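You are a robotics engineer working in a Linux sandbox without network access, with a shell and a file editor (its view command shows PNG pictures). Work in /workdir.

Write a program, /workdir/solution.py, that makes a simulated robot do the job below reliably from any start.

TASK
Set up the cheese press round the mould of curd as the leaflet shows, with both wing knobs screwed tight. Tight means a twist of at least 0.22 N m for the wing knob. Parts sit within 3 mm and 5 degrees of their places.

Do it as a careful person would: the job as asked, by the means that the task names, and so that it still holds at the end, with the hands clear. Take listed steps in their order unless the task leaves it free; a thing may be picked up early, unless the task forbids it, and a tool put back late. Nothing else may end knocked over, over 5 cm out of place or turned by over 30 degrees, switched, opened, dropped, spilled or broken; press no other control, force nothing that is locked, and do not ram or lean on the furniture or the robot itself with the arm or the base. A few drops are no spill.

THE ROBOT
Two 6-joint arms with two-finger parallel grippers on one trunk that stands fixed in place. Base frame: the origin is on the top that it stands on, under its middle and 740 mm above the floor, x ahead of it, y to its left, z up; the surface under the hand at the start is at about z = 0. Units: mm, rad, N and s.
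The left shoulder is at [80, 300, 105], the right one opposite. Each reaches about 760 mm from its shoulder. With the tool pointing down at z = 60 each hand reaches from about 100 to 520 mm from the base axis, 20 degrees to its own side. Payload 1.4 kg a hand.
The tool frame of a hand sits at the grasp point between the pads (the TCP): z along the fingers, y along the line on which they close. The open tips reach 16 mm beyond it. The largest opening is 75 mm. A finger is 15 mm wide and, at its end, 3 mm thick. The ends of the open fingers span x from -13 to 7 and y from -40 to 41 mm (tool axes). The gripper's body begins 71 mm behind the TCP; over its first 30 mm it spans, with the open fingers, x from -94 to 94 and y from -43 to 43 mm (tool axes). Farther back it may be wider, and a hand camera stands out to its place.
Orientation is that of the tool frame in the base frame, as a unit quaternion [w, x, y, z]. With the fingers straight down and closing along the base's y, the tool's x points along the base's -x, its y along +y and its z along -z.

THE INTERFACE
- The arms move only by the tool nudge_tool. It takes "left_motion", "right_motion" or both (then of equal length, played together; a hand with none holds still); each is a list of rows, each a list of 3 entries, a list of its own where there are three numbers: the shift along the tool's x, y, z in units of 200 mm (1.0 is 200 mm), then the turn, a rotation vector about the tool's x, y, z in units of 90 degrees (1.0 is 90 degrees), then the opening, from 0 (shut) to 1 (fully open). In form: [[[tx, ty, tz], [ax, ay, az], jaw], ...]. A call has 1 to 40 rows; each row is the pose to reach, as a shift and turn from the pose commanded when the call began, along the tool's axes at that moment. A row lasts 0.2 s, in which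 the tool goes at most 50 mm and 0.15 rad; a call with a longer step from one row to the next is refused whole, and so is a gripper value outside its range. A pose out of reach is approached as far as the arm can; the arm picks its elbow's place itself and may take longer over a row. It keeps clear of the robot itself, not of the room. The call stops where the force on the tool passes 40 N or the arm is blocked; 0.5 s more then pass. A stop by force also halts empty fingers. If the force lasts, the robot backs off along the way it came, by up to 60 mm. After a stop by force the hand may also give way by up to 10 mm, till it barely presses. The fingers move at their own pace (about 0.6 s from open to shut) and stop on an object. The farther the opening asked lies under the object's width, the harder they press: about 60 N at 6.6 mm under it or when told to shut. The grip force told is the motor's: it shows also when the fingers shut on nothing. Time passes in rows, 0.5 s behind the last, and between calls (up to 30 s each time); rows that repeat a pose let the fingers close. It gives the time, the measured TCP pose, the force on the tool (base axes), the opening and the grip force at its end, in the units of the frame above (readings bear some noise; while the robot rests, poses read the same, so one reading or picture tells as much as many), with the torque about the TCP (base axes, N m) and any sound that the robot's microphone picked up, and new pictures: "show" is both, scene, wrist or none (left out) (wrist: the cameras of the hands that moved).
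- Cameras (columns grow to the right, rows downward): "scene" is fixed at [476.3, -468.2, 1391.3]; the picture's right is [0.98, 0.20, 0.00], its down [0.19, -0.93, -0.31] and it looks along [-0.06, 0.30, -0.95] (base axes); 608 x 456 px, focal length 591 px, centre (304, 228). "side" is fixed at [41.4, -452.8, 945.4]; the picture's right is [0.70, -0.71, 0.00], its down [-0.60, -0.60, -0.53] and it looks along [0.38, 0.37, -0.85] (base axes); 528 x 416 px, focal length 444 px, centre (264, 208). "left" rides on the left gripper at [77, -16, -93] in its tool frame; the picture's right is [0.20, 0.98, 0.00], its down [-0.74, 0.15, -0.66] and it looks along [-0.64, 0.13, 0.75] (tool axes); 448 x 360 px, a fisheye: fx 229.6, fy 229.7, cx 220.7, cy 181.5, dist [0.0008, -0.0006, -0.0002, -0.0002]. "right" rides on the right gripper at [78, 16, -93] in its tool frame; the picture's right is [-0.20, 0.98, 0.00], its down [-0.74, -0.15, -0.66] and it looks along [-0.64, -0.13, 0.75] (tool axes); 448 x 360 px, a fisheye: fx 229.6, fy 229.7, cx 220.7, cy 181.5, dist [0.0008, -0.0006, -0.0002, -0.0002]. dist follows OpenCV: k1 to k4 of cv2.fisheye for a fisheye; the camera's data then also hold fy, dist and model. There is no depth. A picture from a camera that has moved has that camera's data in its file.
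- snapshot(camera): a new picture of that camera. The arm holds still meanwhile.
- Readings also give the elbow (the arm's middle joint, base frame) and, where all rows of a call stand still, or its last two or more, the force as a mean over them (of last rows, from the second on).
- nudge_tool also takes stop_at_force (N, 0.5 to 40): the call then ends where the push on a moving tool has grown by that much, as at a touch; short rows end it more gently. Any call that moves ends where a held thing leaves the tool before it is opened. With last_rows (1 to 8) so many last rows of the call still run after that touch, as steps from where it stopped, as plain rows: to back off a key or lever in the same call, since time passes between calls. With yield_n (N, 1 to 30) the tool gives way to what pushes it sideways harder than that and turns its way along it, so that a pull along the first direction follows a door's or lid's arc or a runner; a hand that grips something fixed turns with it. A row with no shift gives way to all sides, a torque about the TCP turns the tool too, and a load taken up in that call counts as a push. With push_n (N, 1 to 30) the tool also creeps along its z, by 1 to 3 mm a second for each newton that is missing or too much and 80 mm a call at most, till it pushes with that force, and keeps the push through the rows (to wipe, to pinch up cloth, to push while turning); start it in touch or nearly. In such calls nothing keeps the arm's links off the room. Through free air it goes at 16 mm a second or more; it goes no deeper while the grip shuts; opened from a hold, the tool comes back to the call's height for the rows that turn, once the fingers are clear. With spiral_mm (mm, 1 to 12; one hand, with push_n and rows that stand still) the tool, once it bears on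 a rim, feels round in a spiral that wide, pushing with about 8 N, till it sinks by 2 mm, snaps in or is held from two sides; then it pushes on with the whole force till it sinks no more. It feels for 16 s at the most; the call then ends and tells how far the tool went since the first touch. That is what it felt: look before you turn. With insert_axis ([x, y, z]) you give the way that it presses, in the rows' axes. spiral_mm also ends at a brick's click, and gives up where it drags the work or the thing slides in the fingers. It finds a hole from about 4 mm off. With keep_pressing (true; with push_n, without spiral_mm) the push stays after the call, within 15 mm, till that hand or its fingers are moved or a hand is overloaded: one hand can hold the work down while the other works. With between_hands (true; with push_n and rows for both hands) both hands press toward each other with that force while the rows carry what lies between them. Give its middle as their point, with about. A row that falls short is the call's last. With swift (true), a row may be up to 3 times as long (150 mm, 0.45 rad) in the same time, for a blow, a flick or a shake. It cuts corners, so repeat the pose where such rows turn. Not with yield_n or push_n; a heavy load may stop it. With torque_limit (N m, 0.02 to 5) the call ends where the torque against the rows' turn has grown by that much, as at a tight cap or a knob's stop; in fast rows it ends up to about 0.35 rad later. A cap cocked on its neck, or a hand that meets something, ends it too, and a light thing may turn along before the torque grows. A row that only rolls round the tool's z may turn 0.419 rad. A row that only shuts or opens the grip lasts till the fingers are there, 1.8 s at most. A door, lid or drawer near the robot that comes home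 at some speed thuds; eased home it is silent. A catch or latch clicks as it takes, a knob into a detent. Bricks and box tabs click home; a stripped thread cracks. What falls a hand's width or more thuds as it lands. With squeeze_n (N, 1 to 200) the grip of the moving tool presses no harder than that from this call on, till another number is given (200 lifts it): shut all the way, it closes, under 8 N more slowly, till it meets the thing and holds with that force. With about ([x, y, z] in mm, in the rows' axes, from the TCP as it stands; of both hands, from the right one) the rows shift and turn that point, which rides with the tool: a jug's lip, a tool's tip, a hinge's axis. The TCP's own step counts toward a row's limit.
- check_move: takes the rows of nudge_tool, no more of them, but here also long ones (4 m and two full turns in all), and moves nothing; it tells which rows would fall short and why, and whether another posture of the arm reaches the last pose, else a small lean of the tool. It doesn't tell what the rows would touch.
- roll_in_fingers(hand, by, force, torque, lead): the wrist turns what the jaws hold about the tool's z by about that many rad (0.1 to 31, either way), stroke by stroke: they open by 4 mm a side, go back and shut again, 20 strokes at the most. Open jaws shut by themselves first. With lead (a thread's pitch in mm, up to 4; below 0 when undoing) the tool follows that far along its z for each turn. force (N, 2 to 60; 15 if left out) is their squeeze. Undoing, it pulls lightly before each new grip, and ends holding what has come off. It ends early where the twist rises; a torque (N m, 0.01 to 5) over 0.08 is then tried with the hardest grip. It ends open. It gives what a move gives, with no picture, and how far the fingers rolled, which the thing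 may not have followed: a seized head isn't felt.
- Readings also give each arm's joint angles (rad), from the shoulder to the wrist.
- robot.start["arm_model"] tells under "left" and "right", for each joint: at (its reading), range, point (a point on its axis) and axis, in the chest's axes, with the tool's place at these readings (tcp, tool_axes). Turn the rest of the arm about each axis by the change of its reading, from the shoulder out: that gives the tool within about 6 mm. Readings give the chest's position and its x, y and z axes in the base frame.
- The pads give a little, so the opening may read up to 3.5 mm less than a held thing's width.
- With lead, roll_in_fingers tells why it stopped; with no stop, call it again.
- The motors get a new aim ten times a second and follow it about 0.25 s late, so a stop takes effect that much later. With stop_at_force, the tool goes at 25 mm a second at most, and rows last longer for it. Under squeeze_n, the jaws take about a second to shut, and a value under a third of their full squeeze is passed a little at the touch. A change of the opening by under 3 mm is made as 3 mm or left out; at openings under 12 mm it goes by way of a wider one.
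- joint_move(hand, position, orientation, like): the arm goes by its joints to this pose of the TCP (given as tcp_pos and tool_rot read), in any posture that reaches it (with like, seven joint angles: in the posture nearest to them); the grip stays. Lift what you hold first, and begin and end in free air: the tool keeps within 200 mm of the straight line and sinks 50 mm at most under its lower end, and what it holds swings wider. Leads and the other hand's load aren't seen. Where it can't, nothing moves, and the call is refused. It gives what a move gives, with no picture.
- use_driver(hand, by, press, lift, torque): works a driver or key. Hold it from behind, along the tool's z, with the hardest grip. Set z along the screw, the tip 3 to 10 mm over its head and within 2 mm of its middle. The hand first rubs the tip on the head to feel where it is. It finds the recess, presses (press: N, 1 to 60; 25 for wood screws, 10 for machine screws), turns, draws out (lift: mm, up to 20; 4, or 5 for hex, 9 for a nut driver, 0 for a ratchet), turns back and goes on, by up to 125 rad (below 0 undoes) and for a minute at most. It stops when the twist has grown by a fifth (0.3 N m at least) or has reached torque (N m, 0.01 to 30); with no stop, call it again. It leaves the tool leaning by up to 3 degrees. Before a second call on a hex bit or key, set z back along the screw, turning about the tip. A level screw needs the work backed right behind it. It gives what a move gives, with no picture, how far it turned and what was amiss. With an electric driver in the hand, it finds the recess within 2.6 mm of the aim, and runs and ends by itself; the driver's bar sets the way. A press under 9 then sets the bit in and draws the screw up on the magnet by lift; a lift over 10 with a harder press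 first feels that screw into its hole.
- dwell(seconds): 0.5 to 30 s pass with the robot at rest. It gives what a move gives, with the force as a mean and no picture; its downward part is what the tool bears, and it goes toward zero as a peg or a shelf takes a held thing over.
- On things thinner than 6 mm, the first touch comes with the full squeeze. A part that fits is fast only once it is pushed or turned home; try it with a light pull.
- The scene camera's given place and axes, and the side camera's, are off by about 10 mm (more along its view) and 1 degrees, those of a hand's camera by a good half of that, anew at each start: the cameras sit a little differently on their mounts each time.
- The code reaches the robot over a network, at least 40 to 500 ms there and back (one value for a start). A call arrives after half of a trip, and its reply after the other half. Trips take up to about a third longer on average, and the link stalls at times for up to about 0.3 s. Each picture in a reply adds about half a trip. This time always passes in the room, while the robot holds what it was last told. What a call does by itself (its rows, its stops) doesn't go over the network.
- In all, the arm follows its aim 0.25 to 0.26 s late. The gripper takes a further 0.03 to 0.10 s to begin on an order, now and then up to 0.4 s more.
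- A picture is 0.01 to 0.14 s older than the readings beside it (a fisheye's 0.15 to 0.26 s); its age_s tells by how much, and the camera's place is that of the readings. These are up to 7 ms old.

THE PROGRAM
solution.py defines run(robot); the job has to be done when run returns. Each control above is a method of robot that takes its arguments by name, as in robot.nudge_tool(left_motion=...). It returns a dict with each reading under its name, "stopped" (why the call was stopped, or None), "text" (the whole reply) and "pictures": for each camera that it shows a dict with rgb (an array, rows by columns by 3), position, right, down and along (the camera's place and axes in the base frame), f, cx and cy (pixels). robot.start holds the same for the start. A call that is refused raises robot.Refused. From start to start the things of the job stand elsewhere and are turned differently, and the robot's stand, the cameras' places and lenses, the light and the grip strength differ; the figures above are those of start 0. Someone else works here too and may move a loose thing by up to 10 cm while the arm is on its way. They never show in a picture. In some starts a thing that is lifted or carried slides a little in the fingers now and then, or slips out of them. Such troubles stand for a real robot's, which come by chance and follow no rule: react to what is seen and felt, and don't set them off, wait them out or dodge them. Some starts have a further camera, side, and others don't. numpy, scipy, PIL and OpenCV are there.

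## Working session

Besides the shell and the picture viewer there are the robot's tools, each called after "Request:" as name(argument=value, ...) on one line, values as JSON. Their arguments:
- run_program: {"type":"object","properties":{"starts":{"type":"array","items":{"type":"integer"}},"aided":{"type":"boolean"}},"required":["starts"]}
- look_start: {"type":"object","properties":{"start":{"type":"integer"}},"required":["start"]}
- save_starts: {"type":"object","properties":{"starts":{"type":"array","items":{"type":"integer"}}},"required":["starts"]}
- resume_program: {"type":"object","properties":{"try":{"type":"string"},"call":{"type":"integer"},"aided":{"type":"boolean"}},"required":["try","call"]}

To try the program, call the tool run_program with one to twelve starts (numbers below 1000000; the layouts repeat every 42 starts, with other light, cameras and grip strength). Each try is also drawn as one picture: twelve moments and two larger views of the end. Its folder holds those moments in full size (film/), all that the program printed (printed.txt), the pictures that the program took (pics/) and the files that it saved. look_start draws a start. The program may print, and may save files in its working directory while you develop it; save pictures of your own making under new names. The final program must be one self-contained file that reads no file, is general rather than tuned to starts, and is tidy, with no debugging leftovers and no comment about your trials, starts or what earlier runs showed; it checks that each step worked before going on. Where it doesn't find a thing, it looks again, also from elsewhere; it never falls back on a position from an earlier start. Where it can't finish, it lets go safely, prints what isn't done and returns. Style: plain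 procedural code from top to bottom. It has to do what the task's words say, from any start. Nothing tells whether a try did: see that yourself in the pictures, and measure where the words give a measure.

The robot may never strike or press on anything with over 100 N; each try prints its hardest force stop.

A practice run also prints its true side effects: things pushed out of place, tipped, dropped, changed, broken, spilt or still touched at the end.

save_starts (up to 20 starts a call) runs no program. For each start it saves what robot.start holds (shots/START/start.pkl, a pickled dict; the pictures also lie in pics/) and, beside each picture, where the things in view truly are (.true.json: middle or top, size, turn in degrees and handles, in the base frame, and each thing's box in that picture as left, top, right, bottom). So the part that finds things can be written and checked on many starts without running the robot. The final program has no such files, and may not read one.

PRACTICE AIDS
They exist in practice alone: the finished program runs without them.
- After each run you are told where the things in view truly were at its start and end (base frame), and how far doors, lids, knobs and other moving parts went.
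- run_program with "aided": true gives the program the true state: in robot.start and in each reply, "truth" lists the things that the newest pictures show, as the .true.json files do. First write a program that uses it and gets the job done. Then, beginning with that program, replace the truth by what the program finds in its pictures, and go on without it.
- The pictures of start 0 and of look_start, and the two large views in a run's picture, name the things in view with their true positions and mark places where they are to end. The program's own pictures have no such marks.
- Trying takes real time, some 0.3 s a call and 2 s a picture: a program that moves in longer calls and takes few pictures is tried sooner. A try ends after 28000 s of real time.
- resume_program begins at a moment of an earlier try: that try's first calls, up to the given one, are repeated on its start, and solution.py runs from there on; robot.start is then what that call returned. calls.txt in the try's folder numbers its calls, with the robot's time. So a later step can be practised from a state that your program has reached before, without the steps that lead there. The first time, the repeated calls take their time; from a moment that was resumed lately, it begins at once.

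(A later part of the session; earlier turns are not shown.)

```bash
cd /workdir && cat src/g_rest.py src/c_models.py
```

```text
# ---------------------------------------------------------------- how the things may lie

ROUND = ("mould", "follower", "block", "spring", "washer", "pin")
TWO_ENDED = ("base", "wooden_bar", "metal_bar")
LEVELS = dict(wooden_bar=(0, 14), metal_bar=(14, 0), spring=(0, 9.7, 30), washer=(20, 9.7, 0, 30), pin=(9.7, 0, 30), knob=(0, 9.7, 30))


def kind_of(name):
    return name.split()[0]


def resting(kind, R):
    """The pose of a part that lies on the top turned so, with its middle over the origin."""
    shape = MODELS[kind]
    return pose(R, (*-(R @ shape.middle)[:2] * (abs(R[2, 2]) < 0.9), -(shape.corners @ R[2]).min()))


RESTING = {kind: [resting(kind, np.eye(3))] for kind in MODELS}
for lying in ("spring", "pin", "knob"):
    RESTING[lying].append(resting(lying, rx(np.pi / 2)))


def middle_of(name):
    return apply(world(name), MODELS[kind_of(name)].middle)


def spins(name):
    """Whether a thing looks the same however it is turned round the upright."""
    return kind_of(name) in ROUND and abs(world(name)[2, 2]) > 0.9


# ---------------------------------------------------------------- finding things anywhere in a picture
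# Each way that a thing may lie gives a stencil of level edges and coloured spots, which is slid and turned over a plan of the top.

WOOD, WHITE = (0.28, -0.12, -0.06, 0.2, 0.14, 0.07), (0.63, -0.68, -0.27, 0.27, 0.13, 0.06)
COLOURS = dict(  # brightness, red over blue and red over green, in logarithms and against the top's; then their spreads
    top=(0, 0, 0, 0.25, 0.11, 0.055), base=WOOD, board=WOOD, block=WOOD, follower=WHITE, metal_bar=WHITE, washer=WHITE,
    dish=(0.3, -0.72, -0.28, 0.4, 0.2, 0.08), mould=(0.3, -0.53, -0.22, 0.4, 0.15, 0.06), leaflet=(0.47, -0.52, -0.21, 0.25, 0.1, 0.05),
    pin=(-0.36, 0.42, 0.76, 0.35, 0.4, 0.3), spring=(-0.2, -1.5, -0.6, 0.35, 0.4, 0.25), knob=(-1.05, -0.6, -0.2, 0.35, 0.3, 0.13))
LIKELY = dict(base=0.4, board=0.33, pin=0.35, block=0.52, washer=0.55, metal_bar=0.55)


def plan_of(view):
    """A grid over the part of the top that a view shows well, and the picture's colours against the top's."""
    if view.plan is None:
        camera, low, high, cell = world(view.camera), np.array([-30.0, -760]), np.array([760.0, 760]), 3.0
        if view.fisheye:
            middle = (camera[:3, 3] + 0.55 * camera[2, 3] * camera[:3, 2])[:2]
            low, high, cell = np.maximum(low, middle - 380), np.minimum(high, middle + 380), 2.2
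        grid = np.stack(np.meshgrid(*(np.arange(a, max(b, a + 9), cell) for a, b in zip(low, high)), [0.0], indexing="ij"), -1)[:, :, 0]
        logs = np.log(np.maximum(view.rgb, 0) + 8)
        colours = np.dstack([logs.mean(2), logs[..., 0] - logs[..., 2], logs[..., 0] - logs[..., 1]])
        pixels = project(view, apply(inv(camera), grid[::6, ::6]))
        top = colours[tuple(pixels[in_picture(view, pixels)].astype(int).T[::-1])]
        top = top[(np.abs(top[:, 1:] - (0.72, 0.3)) < (0.3, 0.13)).all(1)]
        view.plan = Record(grid=grid.astype(np.float32), cell=cell, back=inv(camera).astype(np.float32), layers={},
                           colours=colours - (np.median(top, 0) if len(top) > 50 else (4.68, 0.72, 0.3)))
    return view.plan


def colour_map(view, kind):
    """For each pixel the chance that it has the colour of a kind of thing. The wooden bar is told by its redder hue."""
    plan = plan_of(view)
    if kind not in plan.layers:
        if kind == "wooden_bar":
            chance = expit((plan.colours @ (0.029, -0.374, 1) - 0.035) / 0.008) * expit((plan.colours[..., 1] + 0.65) / 0.05)
        else:
            mine, top = (np.exp(-0.5 * norm((plan.colours - COLOURS[k][:3]) / COLOURS[k][3:]) ** 2) for k in (kind, "top"))
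            chance = mine / (mine + top + 0.03)
        plan.layers[kind] = chance.astype(np.float32)
    return plan.layers[kind]


def plan_layer(view, level, feature):
    """How much the plan, raised to a height, shows of a kind's colour or of edges in one of twelve headings."""
    plan = plan_of(view)
    if level not in plan.layers:
        local = apply(plan.back, plan.grid + np.float32([0, 0, level]))
        pixels = project(view, local).astype(np.float32)
        slopes = [np.gradient(pixels, axis=axis) for axis in (0, 1)]
        plan.layers[level] = np.where(in_picture(view, pixels)[..., None] & (local[..., 2:] > 0), pixels, -9), slopes
    if (level, feature) not in plan.layers:
        pixels, (along_x, along_y) = plan.layers[level]
        if feature in MODELS:
            layer = cv2.remap(colour_map(view, feature), pixels, None, cv2.INTER_LINEAR)
        else:
            tangent = along_x * np.float32(np.cos(feature * np.pi / 12)) + along_y * np.float32(np.sin(feature * np.pi / 12))
            layer = cv2.dilate(map_values(view, pixels, tangent[..., ::-1] * np.float32([1, -1])), np.ones((2, 2)))
        plan.layers[level, feature] = np.pad(np.clip(60 * layer, -100, 100).astype(np.int8), 120)
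    return plan.layers[level, feature]


def coloured_solids(kind):
    return MODELS[kind].solids[dict(base=slice(0, 1), dish=slice(0, 2), pin=slice(1, 2)).get(kind, slice(None))]


def upper_spots(kind, T):
    """Points spread over the coloured upper side of a thing that lies at the pose T."""
    solids = coloured_solids(kind)
    corners = apply(T, np.vstack([solid.corners for solid in solids]))
    low, high = corners.min(0), corners.max(0)
    axes = [np.linspace(a, b, 12)[1:-1] for a, b in zip(low[:2], high[:2])] + [np.arange(high[2], low[2], -1.5)]
    columns = np.stack(np.meshgrid(*axes, indexing="ij"), -1).reshape(100, -1, 3)
    inside = np.min([solid_distance(solid, apply(inv(T), columns)) for solid in solids], 0) < -1
    return columns[np.arange(100), inside.argmax(1)][inside.any(1)]


def stencil(kind, T):
    """The level edges, as points and headings, and the coloured spots that a thing at the pose T shows from above."""
    eye = apply(inv(T), 3000 * UP)
    points, directions, weights = model_edges(kind, eye, 1.0, 0)
    keep = (np.abs(directions @ T[2, :3]) < 0.3) & (weights > 0.4)
    for solid in MODELS[kind].solids:
        keep &= length_inside(solid, eye, points) < 1.5
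    keep = np.flatnonzero(keep)[np.linspace(0, keep.sum() - 1, 70).astype(int)]
    spots = upper_spots(kind, T)
    return apply(T, points[keep]), heading((directions[keep] @ T[:3, :3].T).T), spots[np.linspace(0, len(spots) - 1, 25).astype(int)]


def ways_to_lie(kind):
    """The poses in which a kind of thing is sought, the usual one first."""
    ways = [shift(0, 0, level) @ T for T in RESTING[kind] for level in LEVELS.get(kind, (0,))[:3 if kind == "washer" else 1 + kind.endswith("bar")]]
    others = dict(knob=[rx(np.pi)], wooden_bar=[rx(-30 * DEG), rx(30 * DEG)]).get(kind, [])
    return (ways[::-1] if kind == "knob" else ways) + [resting(kind, R) for R in others]


def sightings(view, kind):
    """Where a kind of thing may be in a view, the likeliest first, as score, how usual it is to lie so, and pose."""
    plan, found = plan_of(view), []
    rows, columns = plan.grid.shape[:2]
    for way, T in enumerate(ways_to_lie(kind)):
        points, headings, spots = stencil(kind, T)
        period = 0 if kind in (*ROUND, "dish") and abs(T[2, 2]) > 0.9 else np.pi if kind in TWO_ENDED or kind == "spring" else 2 * np.pi
        reach = min(norm(points[:, :2]).max(), 120)
        yaws = np.linspace(0, period, int(period * reach / (2.5 * plan.cell)) + 1, endpoint=False)
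        if kind == "leaflet":
            yaws = yaws[np.abs(wrap(yaws + np.pi / 2)) < 35 * DEG]
        best, best_yaw = np.full((rows, columns), -999, np.int16), np.zeros((rows, columns))
        for yaw in yaws:
            features = [*np.round((headings + yaw) * 12 / np.pi).astype(int) % 12] + [kind] * len(spots)
            score = np.zeros((rows, columns), np.int16)
            for (x, y, z), feature in zip(np.vstack([points, spots]) @ rz(yaw).T, features):
                step = 4 if z < 90 and kind != "leaflet" else 24
                i, j = round(x / plan.cell) + 120, round(y / plan.cell) + 120
                score += plan_layer(view, step * round(z / step), feature)[i:i + rows, j:j + columns]
            best_yaw[score > best] = yaw
            best = np.maximum(best, score)
        for _ in range(12):
            at = np.unravel_index(best.argmax(), best.shape)
            found.append((best[at] / 60 / len(features), 1 if way == 0 else 0.7 if kind == "pin" else 0.88, shift(*plan.grid[at]) @ pose(rz(best_yaw[at])) @ T))
            best[norm(plan.grid - plan.grid[at]) < min(MODELS[kind].radius, 30)] = -999
    return sorted(found, key=lambda item: -item[0] * item[1] ** 0.5)


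def colour_fit(view, name):
    """How well a thing's colour fills its outline and ends there, with wood round it; and how much of it is in sight."""
    kind, T, camera = kind_of(name), world(name), world(view.camera)
    eye, solids, height = camera[:3, 3], coloured_solids(kind), np.median(upper_spots(kind, T)[:, 2])
    rays = apply(T, np.vstack([solid.corners for solid in solids])) - eye
    if rays[:, 2].max() > -20:
        return 0.0, 0.0
    shadow = eye + rays * (height - eye[2]) / rays[:, 2:]
    pixel = norm(shadow.mean(0) - eye) / view.f
    steps = np.linspace(-1, 1, 48) * (0.6 * np.ptp(shadow, axis=0).max() + 5 * pixel)
    points = np.stack(np.meshgrid(steps, steps, [0.0]), -1).reshape(-1, 3) + (shadow.min(0) + shadow.max(0)) / 2
    floor = apply(inv(T), eye + (points - eye) * eye[2] / (eye[2] - height))
    inside = np.any([length_inside(solid, apply(inv(T), eye), floor) > 0 for solid in solids], 0)
    away = cv2.distanceTransform(np.uint8(~inside).reshape(48, 48), cv2.DIST_L2, 3).ravel() - 2 * pixel / (steps[1] - steps[0])
    pixels = project(view, apply(inv(camera), points))
    clear = in_picture(view, pixels) & ~hidden(eye, points, [name])
    within, around = (tuple(pixels[clear & part].round().astype(int).T[::-1]) for part in (inside, (away > 0.5) & (away < 5)))
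    if min(len(within[0]), len(around[0])) < 10:
        return 0.0, 0.0
    own, wood = colour_map(view, kind), np.abs(plan_of(view).colours[around][:, 1:] - (-0.08, -0.03)) < (0.35, 0.16)
    contrast = (own[within].mean() - 0.8 * own[around].mean()) / dict(base=0.4, board=0.4, block=0.4, leaflet=0.4, wooden_bar=0.85).get(kind, 0.7)
    view.last = (own[within].mean(), own[around].mean(), wood.all(1).mean(), clear[inside].mean())  #D
    return min(contrast, 1.1) * min(wood.all(1).mean() / (0.3 if kind == "leaflet" else 0.55), 1), clear[inside].mean()


def is_free(view, name):
    """Whether a thing stands clear of the robot's feet and of the other things, and isn't its twin seen once more."""
    eye, points = world(view.camera)[:3, 3], upper_spots(kind_of(name), world(name)) - UP
    taken = np.any([solid_distance(solid, points) < 0 for solid in FIXTURES], 0)
    for other in set(things()) - {name}:
        back, twin = inv(world(other)), kind_of(other) == kind_of(name)
        for solid in MODELS[kind_of(other)].solids:
            taken |= length_inside(solid, apply(back, eye), apply(back, 2 * points - eye)) > 0 if twin else solid_distance(solid, apply(back, points)) < 0
    return taken.mean() < 0.25


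def may_lean(name):
    """Allows for a bar lying aslant, and for a knob on its side having rolled on to a wing tip."""
    turns_of, on_edge = frames[name].block[3:], abs(world(name)[2, 1]) > 0.2
    if name.endswith("bar"):
        belief.cov[turns_of, turns_of] += np.radians([2.0 * on_edge, 1.5, 0]) ** 2
    elif kind_of(name) == "knob":
        belief.cov[turns_of, turns_of] += np.radians([0, 0, 7.0 * on_edge]) ** 2


def suppose(name, T):
    """Takes a thing to lie somewhere near the pose T."""
    put(name, T, (40, 5 if kind_of(name) in LEVELS else 0.3, 0, 0), None, kind_of(name))
    loosen(name, 0, 0, 0, 0 if spins(name) else 0.2)
    if name.endswith("bar"):
        may_lean(name)


def forget(name):
    put(name, np.eye(4), (0, 0, 0, 0))
    frames[name].witnesses.clear()


def try_pose(view, name, T):
    """Pulls a thing from the pose T on to the view's edges, with all else held still, and rates the fit."""
    cov, belief.cov = belief.cov, np.zeros_like(belief.cov)
    suppose(name, T)
    rating = 0.0
    if is_free(view, name) and min(colour_fit(view, name)) > 0.25:
        refine([outline(view, name)])
        colour, in_sight = colour_fit(view, name)
        rating = agreement(outline(view, name)) * colour * min(1, 0.5 + 0.7 * in_sight)
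    belief.cov = cov
    return rating


def discover(view, names):
    """Seeks these missing things all over a view, and takes those that fit well."""
    offers = []
    for kind, name in {kind_of(name): name for name in names}.items():
        tried = 0
        for score, usual, T in sightings(view, kind):
            if score > 0.2 and tried < 14:
                rating = try_pose(view, name, T)
                tried += rating > 0
                offers.append((rating * usual * MODELS[kind].radius ** 0.1, rating, kind, world(name)))
        forget(name)
    view.offers = offers  #D
    for _, rating, kind, T in sorted(offers, key=lambda offer: -offer[0]):
        name = next((name for name in names if kind_of(name) == kind and name not in things()), None)
        if name and rating > 0.8 * LIKELY.get(kind, 0.45):
            if try_pose(view, name, T) > LIKELY.get(kind, 0.45):
                suppose(name, world(name))
                frames[name].witnesses.add(view.witness)
            else:
                forget(name)
    refine([outline(view, name) for name in names if name in things()], reaches=(1.0, 0.8, 0.8))


# ---------------------------------------------------------------- the parts and the hand
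# Each part's frame lies in the middle of its foot, as it stands in the press.

ROD_X, ROD_TOP, PLATE_TOP, RING_TOP = 95.0, 222.4, 30.0, 37.1
DISH_FLOOR, CURD_TOP, FOLLOWER_BOSS = 4.0, 45.0, 36.0
FINGER = np.array([  # z, then the front and back x, then the inner and outer y
    (16, 5.1, -5.4, 0.15, 2.55), (13, 5.0, -8.3, 0.1, 3.15), (0, 5.0, -20, 0.3, 5.2), (-20, 5.2, -38, 1.5, 10.65),
    (-38, 5.15, -55.2, 2.65, 18.5), (-52, 4.7, -91, 3.6, 24.7), (-62, 4, -91, 4.6, 25.1)])
WING = [(6.4, 0.5), (6.4, 23.2), (23.5, 23.2), (23.5, 9.9), (6.8, 0.5)]


def finger(side):
    rings = [[(x, side * y, z) for x in (front, back) for y in (inner, outer)] for z, front, back, inner, outer in FINGER]
    ridges = [line(a, b) for k in range(5) for a, b in list(zip(rings[k], rings[k + 1]))[:4 if k < 4 else 2]]
    end = [line(rings[0][i], rings[0][j]) for i, j in ((0, 1), (1, 3), (3, 2), (2, 0))]
    return model(drawn(*ridges, *end), *[hull(sum(rings[i:j + 1], []), 0) for i, j in ((0, 2), (2, 3), (3, 4), (4, 6))])


def rod(x):
    return [tube(3.8, PLATE_TOP, ROD_TOP - 1.8, x=x, weights=(0, 1, 0)), tube(3.8, ROD_TOP - 1.8, ROD_TOP, x=x, top=2.6, weights=(0, 1, 1)),
            tube(7, PLATE_TOP, 36.3, x=x, weights=(0.5, 0.5, 0.5))]


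def pegs(x):
    return [tube(7.5, 9.7, 20, x=x, y=-28), tube(3.5, 20, 26, x=x, y=-28), tube(3.5, 9.7, 26, x=x, y=28.2)]


def bar(half_width, height, holes):
    """A bar, whose ends and holes count for more than its long edges."""
    shape = model(box((-115, 115), (-half_width, half_width), (0, height)), drawn(*[circle(r, z, x) for x, r in holes for z in (0, height)]))
    shape.edges[:, 7] = np.where(np.abs(shape.edges[:, 3]) > 0.9999, 0.6, 1.8)
    return shape


SPOUT = model(box((-9.7, 9.7), (-76.2, -59), (16.5, 17.7)), *[box((9.7 * s, 10.5 * s), (-76.2, -59), (16.5, 20.1)) for s in (-1, 1)])
MODELS = dict(
    base=model(box((-125, 125), (-75, 75), (6.5, PLATE_TOP), 0.6), hoop(63.9, 34.1, 4.4), *rod(-ROD_X), *rod(ROD_X)),
    dish=model(tube(58.7, 0, 19.8, 55.5, top=60), tube(57.7, 0, DISH_FLOOR, weights=(0, 0, 0)), hoop(48.4, 6.1, 5.7, 0.5), (SPOUT.solids, [])),
    mould=model(tube(45.4, 0, 72, 41.7), tube(41.7, 0, CURD_TOP, weights=(0, 0, 0.3))),
    follower=model(tube(41.7, 0, 7.5), tube(21.3, 7.5, FOLLOWER_BOSS), tube(6, FOLLOWER_BOSS, 45, weights=(0.5, 0.5, 0.5))),
    block=model(tube(28, 0, 25.6, 7.5)),
    wooden_bar=bar(16, 18.2, [(-ROD_X, 4.8), (ROD_X, 4.8)]),
    metal_bar=bar(14.5, 9.5, [(-ROD_X, 4.7), (0, 5.3), (ROD_X, 4.7)]),
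    spring=model(tube(10.5, 0, 38.1, 4.6)),
    washer=model(tube(12.7, 0, 4.8, 5.4)),
    pin=model(tube(5.1, 0, 69), tube(8.7, 69, 85)),
    knob=model(tube(9.2, 0, 13.4, 4.6), *[hull([(s * x, y, z) for x, z in WING for y in (-3.9, 3.9)]) for s in (-1, 1)]),
    board=model(box((-100, 100), (-55, 55), (0, 9.7)), tube(11.8, 9.7, 35, 5.5, 75, 28.2), *pegs(-75), *pegs(-25)),
    rest=model(*[box((x - 6.5, x + 6.5), (-54, 54), (0, 13.5)) for x in (-54, 54)], box((-54, 54), (-8, 8), (0, 5))),
    leaflet=model(hull([(x, y, z) for x in (-210, 210) for y, z in ((-96, 0), (96, 0), (39, 265))])),
    finger_a=finger(1),
    finger_b=finger(-1),
    palm=model(box((-96, 4), (-44, 44), (-82, -62.5), 0), tube(28, -190, -82, x=-44, weights=(0, 0, 0))),
)
HEIGHT = {kind: shape.corners[:, 2].max() for kind, shape in MODELS.items()}
```

```bash
cd /workdir && cat src/e_hand.py src/f_motion.py
```

```text
# ---------------------------------------------------------------- the hands in the filter
# An arm's errors are six joint offsets, a shift of its foot, and a small twist of the tool that changes with posture.

CAMERA_MOUNT = {"left": pose(rot([-0.5991, -0.4877, 1.304]), (77.5, -16.0, -93.5)),
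                "right": pose(rot([-0.5151, -0.6324, 1.6898]), (77.5, 16.0, -93.5))}
POSTURE_SIGMAS = np.r_[[2.0] * 3, [0.4 * DEG] * 3]
ARM_SIGMAS = np.r_[[1.6 * DEG] * 6, 6, 6, 5, POSTURE_SIGMAS]
arms = {}


def add_hand(hand, q, gap):
    arms[hand] = Record(q=q, command=q, errors=np.zeros(15), gain=None, bias=np.zeros(6), jaw=1.0, held=None, weight=0.0, mishaps=[])
    frames[hand] = Record(kind="palm", parent=None, T=None, block=new_block(ARM_SIGMAS), arm=arms[hand])
    locate_hand(hand)
    put(hand + " camera", world(hand) @ CAMERA_MOUNT[hand], (5, 5, 0.5 * DEG, 0.5 * DEG), hand)
    for name in fingers(hand):
        frames[name] = Record(kind="finger_" + name[-1], parent=hand, T=None, block=np.zeros(0, int), arm=None)
    set_gap(hand, gap)


def fingers(hand):
    return [hand + " finger a", hand + " finger b"]


def set_gap(hand, gap):
    arms[hand].gap = gap
    for name, side in zip(fingers(hand), (1, -1)):
        frames[name].T = shift(0, side * (gap / 2 if gap > 0.4 else -1.15), 0)


def posture_twist(hand):
    return pose(rot(arms[hand].errors[12:]), arms[hand].errors[9:12])


def true_pose(hand, q):
    """Where the tool really is at these joint readings."""
    errors = arms[hand].errors
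    return shift(*errors[6:9]) @ fk(hand, q + errors[:6]) @ posture_twist(hand)


def joints_for(hand, T):
    """The joint readings at which the tool really is at T."""
    errors = arms[hand].errors
    return ik(hand, shift(*-errors[6:9]) @ T @ inv(posture_twist(hand))) - errors[:6]


def locate_hand(hand):
    arm = arms[hand]
    frames[hand].T = true_pose(hand, arm.q)
    arm.gain = np.hstack([arm_jacobian(hand, arm.q + arm.errors[:6]), np.eye(6)[:, :3] @ frames[hand].T[:3, :3].T, np.eye(6)])


def lose_posture(hand, times=1.5):
    """Allows for the tool being less well placed than was thought."""
    block = frames[hand].block[9:]
    belief.cov[block, block] += (times * POSTURE_SIGMAS) ** 2


def hand_moved(hand, q):
    """Takes a new joint reading; what was known of the posture's twist fades with the way gone."""
    arm, block = arms[hand], frames[hand].block[9:]
    way = norm(q - arm.q)
    keep = np.exp(-way / 1.2 - 0.02 * min(way / (2 * DEG), 1))
    belief.cov[block, :] *= keep
    belief.cov[:, block] *= keep
    belief.cov[block, block] += (1 - keep ** 2) * POSTURE_SIGMAS ** 2
    arm.q, arm.errors = q, arm.errors * np.r_[np.ones(9), np.full(6, keep)]
    locate_hand(hand)


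# ---------------------------------------------------------------- the arms as balls, and how far they are from things

def finger_balls():
    balls = []
    for z in (14.6, 11, 7, 2, -4, -11, -19, -28, -38, -50):
        front, back, inner, outer = (np.interp(-z, -FINGER[:, 0], FINGER[:, k]) for k in range(1, 5))
        r = (outer - inner) / 2
        balls += [(x, inner + r, z, r) for x in np.linspace(front - r, back + r, int((front - back - 2 * r) / max(3.5, 1.2 * r)) + 2)]
    return np.array(balls)


FINGER_BALLS = finger_balls()
BODY_BALLS = np.array([(x, y, -73, 15) for x in np.linspace(-85, -7, 6) for y in np.linspace(-34, 34, 5)]
                      + [(-44, 0, z, 34) for z in (-108, -135)] + [(-78, y, -95, 22) for y in (-10, 10)])
CAMERA_BALLS = np.array([(84, -18, -104, 22)] + [(-10 + 80 * t, -16 * t, -120 + 12 * t, 10) for t in np.linspace(0, 1, 8)])
LINK_BALLS = np.array([  # the link, the share of the way along it, the offset to its outer side, the radius
    (0, 0.1, 0, 45), (0, 0.4, 0, 42), (0, 0.7, 0, 42), (1, 0, 0, 50), (1, 0.08, 48, 46), (1, 0.26, 43, 43), (1, 0.43, 33, 42), (1, 0.6, 23, 42),
    (1, 0.78, 13, 44), (2, 0, 0, 48), (2, 0.4, 40, 42), (2, 1, 64, 40), (2, 0.5, 0, 44), (2, 1, 0, 42)])
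FIXTURES = model(tube(56, 0, 90), tube(44, 80, 220, x=-25), box((770, 1200), (-2000, 2000), (0, 2000)),
                 *[piece for y in (-300, 300) for piece in (box((20, 100), (y - 118, y + 118), (0, 48)), tube(74, 0, 135, x=60, y=y))]).solids


def hand_balls(hand, gap):
    """Rows of centre and radius in the tool frame."""
    opened = FINGER_BALLS + [0, gap / 2, 0, 0]
    return np.vstack([opened, opened * [1, -1, 1, 1], BODY_BALLS, CAMERA_BALLS * [1, SIDE[hand], 1, 1]])


def wary_balls(hand, gap):
    """The hand's balls, swollen the more the farther they are from the fingertips."""
    balls = hand_balls(hand, gap)
    balls[:, 3] += np.clip(-0.05 * balls[:, 2], 0, 4)
    return balls


def link_balls(hand, q):
    """Centres and radii of the balls that cover an arm's links."""
    errors, k = arms[hand].errors, LINK_BALLS[:, 0].astype(int)
    joints = np.stack(arm_points(hand, q + errors[:6])[:4], -2)
    along = np.diff(joints, axis=-2)
    outer = unit(np.cross(along, np.cross(along[..., :1, :], along[..., 1:2, :])))
    return (joints[..., k, :] + LINK_BALLS[:, 1:2] * along[..., k, :] + LINK_BALLS[:, 2:3] * outer[..., k, :] + errors[6:9]), LINK_BALLS[:, 3]


def thing_balls(kind, T):
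    edges = MODELS[kind].edges
    edges = edges[::max(3, len(edges) // 120)]
    return np.column_stack([apply(T, edges[:, :3]), np.abs(edges[:, 6]) * (np.abs(edges[:, 6]) < 5)])


def carried_balls(hand, gap=None):
    held = arms[hand].held
    balls = hand_balls(hand, arms[hand].gap if gap is None else gap)
    return balls if held is None else np.vstack([balls, thing_balls(frames[held].kind, frames[held].T)])


def hidden_by_links(eye, ray, length, hands):
    covered = np.zeros(len(ray), bool)
    for hand in set(hands) & set(arms):
        centres, radii = link_balls(hand, arms[hand].q)
        centres, radii = np.vstack([centres, apply(world(hand), CAMERA_BALLS[:, :3] * [1, SIDE[hand], 1])]) - eye, np.r_[radii, CAMERA_BALLS[:, 3] - 2]
        if norm(centres[len(LINK_BALLS)]) < 40:
            centres, radii = centres[:-14], radii[:-14]
        along = np.clip(ray @ centres.T, 0, length[:, None])
        covered |= (norm(centres - ray[:, None] * along[..., None]) < radii).any(1)
    return covered


def things():
    """The names of the things that are known and are not in a hand."""
    return [name for name, frame in frames.items() if frame.kind and not set(chain(name)) & set(SIDE)]


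def least_distances(points, radii, obstacles, limit):
    """For each row of balls the least distance, up to a limit, from obstacles given as solids and their pose."""
    least = np.full(len(points), float(limit))
    rows, radii = np.repeat(np.arange(len(points)), len(radii)), np.tile(radii, len(points))
    points = points.reshape(-1, 3).astype(np.float32)
    x, y, z = points.T.copy()
    z -= radii
    for solids, where in obstacles:
        corners = apply(where, np.vstack([solid.corners for solid in solids]))
        low, high = corners.min(0) - limit, corners.max(0) + limit
        near = np.flatnonzero(z < high[2])
        near = near[(x[near] + radii[near] > low[0]) & (x[near] - radii[near] < high[0])]
        near = near[(y[near] + radii[near] > low[1]) & (y[near] - radii[near] < high[1])]
        if len(near):
            local = apply(inv(where), points[near])
            np.minimum.at(least, rows[near], np.min([solid_distance(solid, local) for solid in solids], 0) - radii[near])
    return least


def carry(T, balls):
    return balls[:, :3] @ np.swapaxes(T[..., :3, :3], -1, -2) + T[..., None, :3, 3]


def clearance(hand, qs, balls, ignore=(), extra=(), other_arm=True, limit=40.0):
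    """For rows of joint readings: the least distance of the arm, and of these balls in its tool frame, from everything.
    The robot keeps clear of its own body by its readings, so that is judged both by them and by the true pose."""
    T = true_pose(hand, qs)
    links, link_radii = link_balls(hand, qs)
    points, radii = np.concatenate([carry(T, balls), links[:, 3:]], 1), np.r_[balls[:, 3], link_radii[3:]]
    fixtures = [([solid], np.eye(4)) for solid in FIXTURES]
    loose = [(frames[name].kind, world(name)) for name in things() if name not in ignore] + list(extra)
    least = least_distances(points, radii, fixtures + [(MODELS[kind].solids, where) for kind, where in loose], limit)
    least = np.minimum(least, (points[..., 2] - radii).min(1))
    near = T[:, 0, 3] < 290
    least[near] = np.minimum(least[near], least_distances(carry(fk(hand, qs[near]), balls), balls[:, 3] - 3, fixtures, limit))
    mine, my_radii = coarse_balls(hand, T, links, link_radii)
    least = np.minimum(least, (norm(mine[:, len(link_radii) - 1:, None] - links[:, None, :3]) - my_radii[len(link_radii) - 1:, None] - 45).min((1, 2)) + 15)
    if other_arm:
        other = OTHER[hand]
        theirs, their_radii = coarse_balls(other, world(other), *link_balls(other, arms[other].q))
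        least = np.minimum(least, (norm(mine[:, :, None] - theirs) - my_radii[:, None] - their_radii).min((1, 2)) - 10)
    return least


def coarse_balls(hand, T, links, link_radii):
    balls = np.array([(-44, 0, -120, 45), (-44, 0, -65, 78), (-8, 0, -12, 48), (84, -18 * SIDE[hand], -104, 25), (35, -8 * SIDE[hand], -112, 25)], float)
    if arms[hand].held:
        shape, where = MODELS[frames[arms[hand].held].kind], frames[arms[hand].held].T
        balls = np.vstack([balls, [(*apply(where, shape.middle + [x, 0, 0]), min(shape.radius, 60)) for x in np.array([-0.7, 0, 0.7]) * shape.radius * (shape.radius > 100)]])
    return np.concatenate([links, carry(T, balls)], -2), np.r_[link_radii, balls[:, 3]]


# ---------------------------------------------------------------- moving the arms
# The joints are soft and have friction, so each command leads its aim by the friction in the way that the joint is to
# go, by the give under the load and the wanted push, and by a learnt remainder.

STIFFNESS = np.array([80.0, 80, 80, 10, 10, 10]) * 1000
FRICTION = np.array([0.41, 0.34, 0.41, 0.92, 0.67, 0.78]) * DEG
link = Record(robot=None, reply=None, view=None, cameras=[], base_goal=None, leaflet_fit=0.0)


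class Setback(Exception):
    """A step did not work and may be tried again."""


def read_joints(reply, hand):
    w, x, y, z = reply[hand + "_tool_rot"]
    return ik(hand, pose(Rotation.from_quat([x, y, z, w]).as_matrix(), reply[hand + "_tcp_pos"]))


def take_readings(reply):
    link.reply = reply
    for hand in SIDE:
        hand_moved(hand, read_joints(reply, hand))
        set_gap(hand, reply[hand + "_finger_gap"])


def give(hand, q, force, point, torque=(0, 0, 0)):
    """How far the joints' commands must lead for this force and torque (room's axes, N and N mm) at a point of the tool."""
    R = true_pose(hand, q)[:3, :3]
    force = R.T @ force
    return arm_jacobian(hand, q + arms[hand].errors[:6]).T @ np.r_[force, np.cross(point, force) + R.T @ torque] / STIFFNESS


def friction_lead(hand, q, lean):
    """The lead that overcomes the joints' friction, which grows with the arm's own weight on them, and their sag."""
    _, elbow, knuckle, _, T = arm_points(hand, q + 1e-4 * np.eye(7, 6))
    lift = 2.1 * elbow[:, 2] + 4.0 * knuckle[:, 2] + 93 * T[:, 2, 2]
    drag = (lift[:6] - lift[6]) / 1e-4 / STIFFNESS
    return lean * (FRICTION + np.abs(drag)) + 0.24 * drag


def load_give(hand, q):
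    arm = arms[hand]
    if arm.held is None:
        return 0.0
    return give(hand, q, arm.weight * UP, apply(frames[arm.held].T, MODELS[frames[arm.held].kind].middle))


def send(hand, commands, jaws, **options):
    """Plays joint commands as rows; ends with a setback if the robot stops them."""
    arm, rows, last = arms[hand], [], arms[hand].command
    for command, jaw in zip(commands, np.broadcast_to(jaws, len(commands))):
        command = np.clip(command, JOINT_LOW + [0, 0, FOREARM_BEND + 0.1, 0, 0, 0] + 0.01, JOINT_HIGH - 0.01)
        step = inv(fk(hand, last)) @ fk(hand, command)
        n = int(max(norm(step[:3, 3]) / 45, norm(rotvec(step[:3, :3])) / 0.135)) + 1
        rows += [(last + (command - last) * (k + 1) / n, float(jaw)) for k in range(n)]
        last = command
    for first in range(0, len(rows), 40):
        part, back = rows[first:first + 40], inv(fk(hand, arm.command))
        steps = [back @ fk(hand, command) for command, _ in part]
        motion = [[(step[:3, 3] / 200).tolist(), (rotvec(step[:3, :3]) / (np.pi / 2)).tolist(), jaw] for step, (_, jaw) in zip(steps, part)]
        was = arm.q, arm.command  #D
        try:
            take_readings(link.robot.nudge_tool(**{hand + "_motion": motion}, **options))
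        except link.robot.Refused as why:
            raise Setback(f"the robot refuses a move: {why}") from why
        dev_move(hand, was, part)  #D
        arm.command, arm.jaw = part[-1]
        if link.reply["stopped"]:
            arm.command = arm.q
            raise Setback(link.reply["stopped"])
        if "short" in link.reply["text"]:
            note("SHORT", link.reply["text"][:600])  #D
            arm.command = arm.q
            raise Setback(f"the {hand} arm fell short")


def drive(hand, qs, leads=0.0, jaws=None, learn=True, **options):
    """Takes the joints through these readings, one a row; `leads` are further leads of the commands, for a push."""
    arm, commands, lean = arms[hand], [], np.zeros(6)
    for before, q in zip([arm.q, *qs], qs):
        lean = np.clip(lean + (q - before) / (0.2 * DEG), -1, 1)
        commands.append(q + arm.bias + friction_lead(hand, q, lean) + load_give(hand, q))
    send(hand, np.array(commands) + leads, arm.jaw if jaws is None else jaws, **options)
    if learn and np.abs(qs[-1] - arm.q).max() < 3 * DEG:
        arm.bias = np.clip(arm.bias + 0.45 * (qs[-1] - arm.q) * (np.abs(lean) > 0.9), -1.5 * DEG, 1.5 * DEG)


def eased(length, step):
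    """Fractions of a way, one a row, that start and end gently."""
    places, at = [], 0.0
    while at < length - 0.05 * step or not places:
        at += min(step, 0.45 * step + 0.8 * at, 0.2 * step + 0.45 * (length - at))
        places.append(min(at / max(length, 1e-6), 1))
    return np.array(places[:-1] + [1.0])


def way_length(A, B):
    return max(norm(A[:3, 3] - B[:3, 3]), 280 * norm(rotvec(A[:3, :3].T @ B[:3, :3])))


def straight(hand, A, B, step):
    qs = joints_for(hand, np.array([blend(A, B, t) for t in eased(way_length(A, B), step)]))
    if joint_room(qs).min() < -0.02:
        raise Setback(f"the {hand} arm can't reach that far")
    return qs


def glide(hand, T, step=12.0, **options):
    """Moves the tool in a straight line, `step` mm a row."""
    drive(hand, straight(hand, world(hand), T, step), **options)


def settle(hand, T, within, points=np.zeros((1, 3)), tries=3):
    """Corrects the tool till these points of it are as near to their places as asked, and returns how near they are."""
    for attempt in range(tries + 1):
        off = norm((apply(world(hand), points) - apply(T, points)) * [1, 1, 0.4]).max()
        if off < within or attempt == tries:
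            return off
        q = straight(hand, T, T, 1)[-1]
        drive(hand, [(arms[hand].q + q) / 2, q])


def stand_off(hand, T, ways):
    """The first pose that the arm can reach of those so far back from T and so far up."""
    poses = np.array([shift(0, 0, up) @ T @ shift(0, 0, -back) for back, up in ways])
    return poses[np.minimum(joint_room(joints_for(hand, poses)), 0.04).argmax()]


def set_jaws(hand, opening, **options):
    send(hand, [arms[hand].command] * 2, opening / 75, **options)


# ---------------------------------------------------------------- paths through free air
# Paths run in stances: the tool's bearing, distance and height from the arm's foot, and how far it has turned, apart from
# the bearing, since the path began.

STANCE_SCALE = np.array([400, 1, 1, 200, 200, 170])
RANDOM = np.random.default_rng(1)


def bearing_of(hand, T):
    return heading(T[:3, 3] - arm_foot(hand))


def stance_of(hand, T):
    p, now = T[:3, 3] - arm_foot(hand), world(hand)
    turn = rz(-heading(p)) @ T[:3, :3] @ now[:3, :3].T @ rz(bearing_of(hand, now))
    return np.array([heading(p), np.hypot(p[0], p[1]), p[2], *rotvec(turn)])


def stance_poses(hand, stances):
    (bearing, distance, height), now = stances.T[:3], world(hand)
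    turn = Rotation.from_rotvec(bearing[:, None] * UP) * Rotation.from_rotvec(stances[:, 3:])
    T = np.tile(np.eye(4), (len(bearing), 1, 1))
    T[:, :3, :3] = turn.as_matrix() @ rz(-bearing_of(hand, now)) @ now[:3, :3]
    T[:, :3, 3] = arm_foot(hand) + np.column_stack([distance * np.cos(bearing), distance * np.sin(bearing), height])
    return T


def plan_path(hand, goal, balls, margin):
    """Grows two trees of stances, from here and from the goal, till they meet. Returns a path that keeps a margin from
    everything, as rows of stance and clearance, or None."""
    ends = np.array([stance_of(hand, world(hand)), stance_of(hand, goal)]) * STANCE_SCALE
    end_room = clearance(hand, joints_for(hand, stance_poses(hand, ends / STANCE_SCALE)), balls)
    floor = min(ends[:, 2].min() - 5, 130)
    sway = np.array([120, 110, 130, *((10, 25) if arms[hand].held in ("mould", "dish") else (40, 90)), 110])

    def free(points):
        qs = joints_for(hand, stance_poses(hand, points / STANCE_SCALE))
        away = norm(points[:, None] - ends)
        good = (joint_room(qs) > np.minimum(0.05, 0.001 * away.min(1) - 0.03)) & (points[:, 2] > floor)
        if good.any():
            good[good] = clearance(hand, qs[good], balls, limit=margin + 1) > np.minimum(margin, (end_room - 2 + 0.12 * away[good]).min(1))
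        return good

    def between(a, b):
        return a + (b - a) * np.linspace(0, 1, int(norm(b - a) / 12) + 2)[:, None]

    def shortened(path):
        for _ in range(40):
            i, j = np.sort(RANDOM.choice(len(path), 2, replace=False))
            leg = between(path[i], path[j])
            if norm(path[j] - path[i]) < 0.97 * norm(np.diff(path[i:j + 1], axis=0)).sum() and free(leg).all():
                path = np.vstack([path[:i], leg, path[j + 1:]])
        qs = joints_for(hand, stance_poses(hand, path / STANCE_SCALE))
        return np.column_stack([path / STANCE_SCALE, clearance(hand, qs, balls)])

    trees, tried = [[ends[:1]], [ends[1:]]], set()
    for _ in range(40):
        tips = [np.array([branch[-1] for branch in tree]) for tree in trees]
        gaps = norm(tips[0][:, None] - tips[1])
        pairs = [divmod(k, len(tips[1])) for k in np.argsort(gaps.ravel())[:len(tried) + 4].tolist()]
        for i, j in [pair for pair in pairs if pair not in tried][:4]:
            tried.add((i, j))
            bridge = between(tips[0][i], tips[1][j])
            if free(bridge).all():
                return shortened(np.vstack([trees[0][i][:-1], bridge, trees[1][j][-2::-1]]))
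        for tree, nodes, others in zip(trees, tips, tips[::-1]):
            aims = np.vstack([nodes[RANDOM.integers(len(nodes), size=16)], others[RANDOM.integers(len(others), size=8)]])
            aims += RANDOM.normal(size=aims.shape) * sway + [0, 0, 40, 0, 0, 0]
            aims[:, 3:5] = np.clip(aims[:, 3:5], ends[:, 3:5].min(0) - 2 * sway[3:5], ends[:, 3:5].max(0) + 2 * sway[3:5])
            roots = norm(aims[:, None] - nodes).argmin(1)
            shoots = nodes[roots, None] + unit(aims - nodes[roots])[:, None] * (12 * np.arange(1, 9)[:, None])
            lengths = free(shoots.reshape(-1, 6)).reshape(len(aims), -1).cumprod(1).sum(1)
            tree += [np.vstack([tree[root], shoot[:n]]) for root, shoot, n in zip(roots, shoots, lengths) if n]
    return None


def travel(hand, goal, opening=None):
    """Takes the tool to a pose round whatever is in the way, the slower the nearer it passes."""
    arm = arms[hand]
    balls = carried_balls(hand) if opening is None else np.vstack([carried_balls(hand), hand_balls(hand, opening)[:2 * len(FINGER_BALLS)]])
    for margin in (24, 14, 9, 5):
        path = plan_path(hand, goal, balls, margin)
        if path is not None:
            break
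    else:
        raise Setback(f"the {hand} arm finds no free way")
    poses = stance_poses(hand, path[:, :6])
    qs = joints_for(hand, poses)
    steps = np.maximum([way_length(A, B) for A, B in zip(poses, poses[1:])], 260 * np.abs(np.diff(qs, axis=0)).max(1))
    speed = np.clip(1.1 * minimum_filter1d(path[1:, 6], 5), 12, 28 if arm.held else 38)
    rows = np.r_[0, np.cumsum(steps / speed + 1e-6)]
    at = eased(rows[-1], 1.0) * rows[-1]
    qs = np.column_stack([np.interp(np.r_[at, at[-1]], rows, q) for q in qs.T])
    arm.bias = arm.bias * np.exp(-norm(qs[-1] - arm.q))
    drive(hand, qs, jaws=None if opening is None else opening / 75, learn=False)
```

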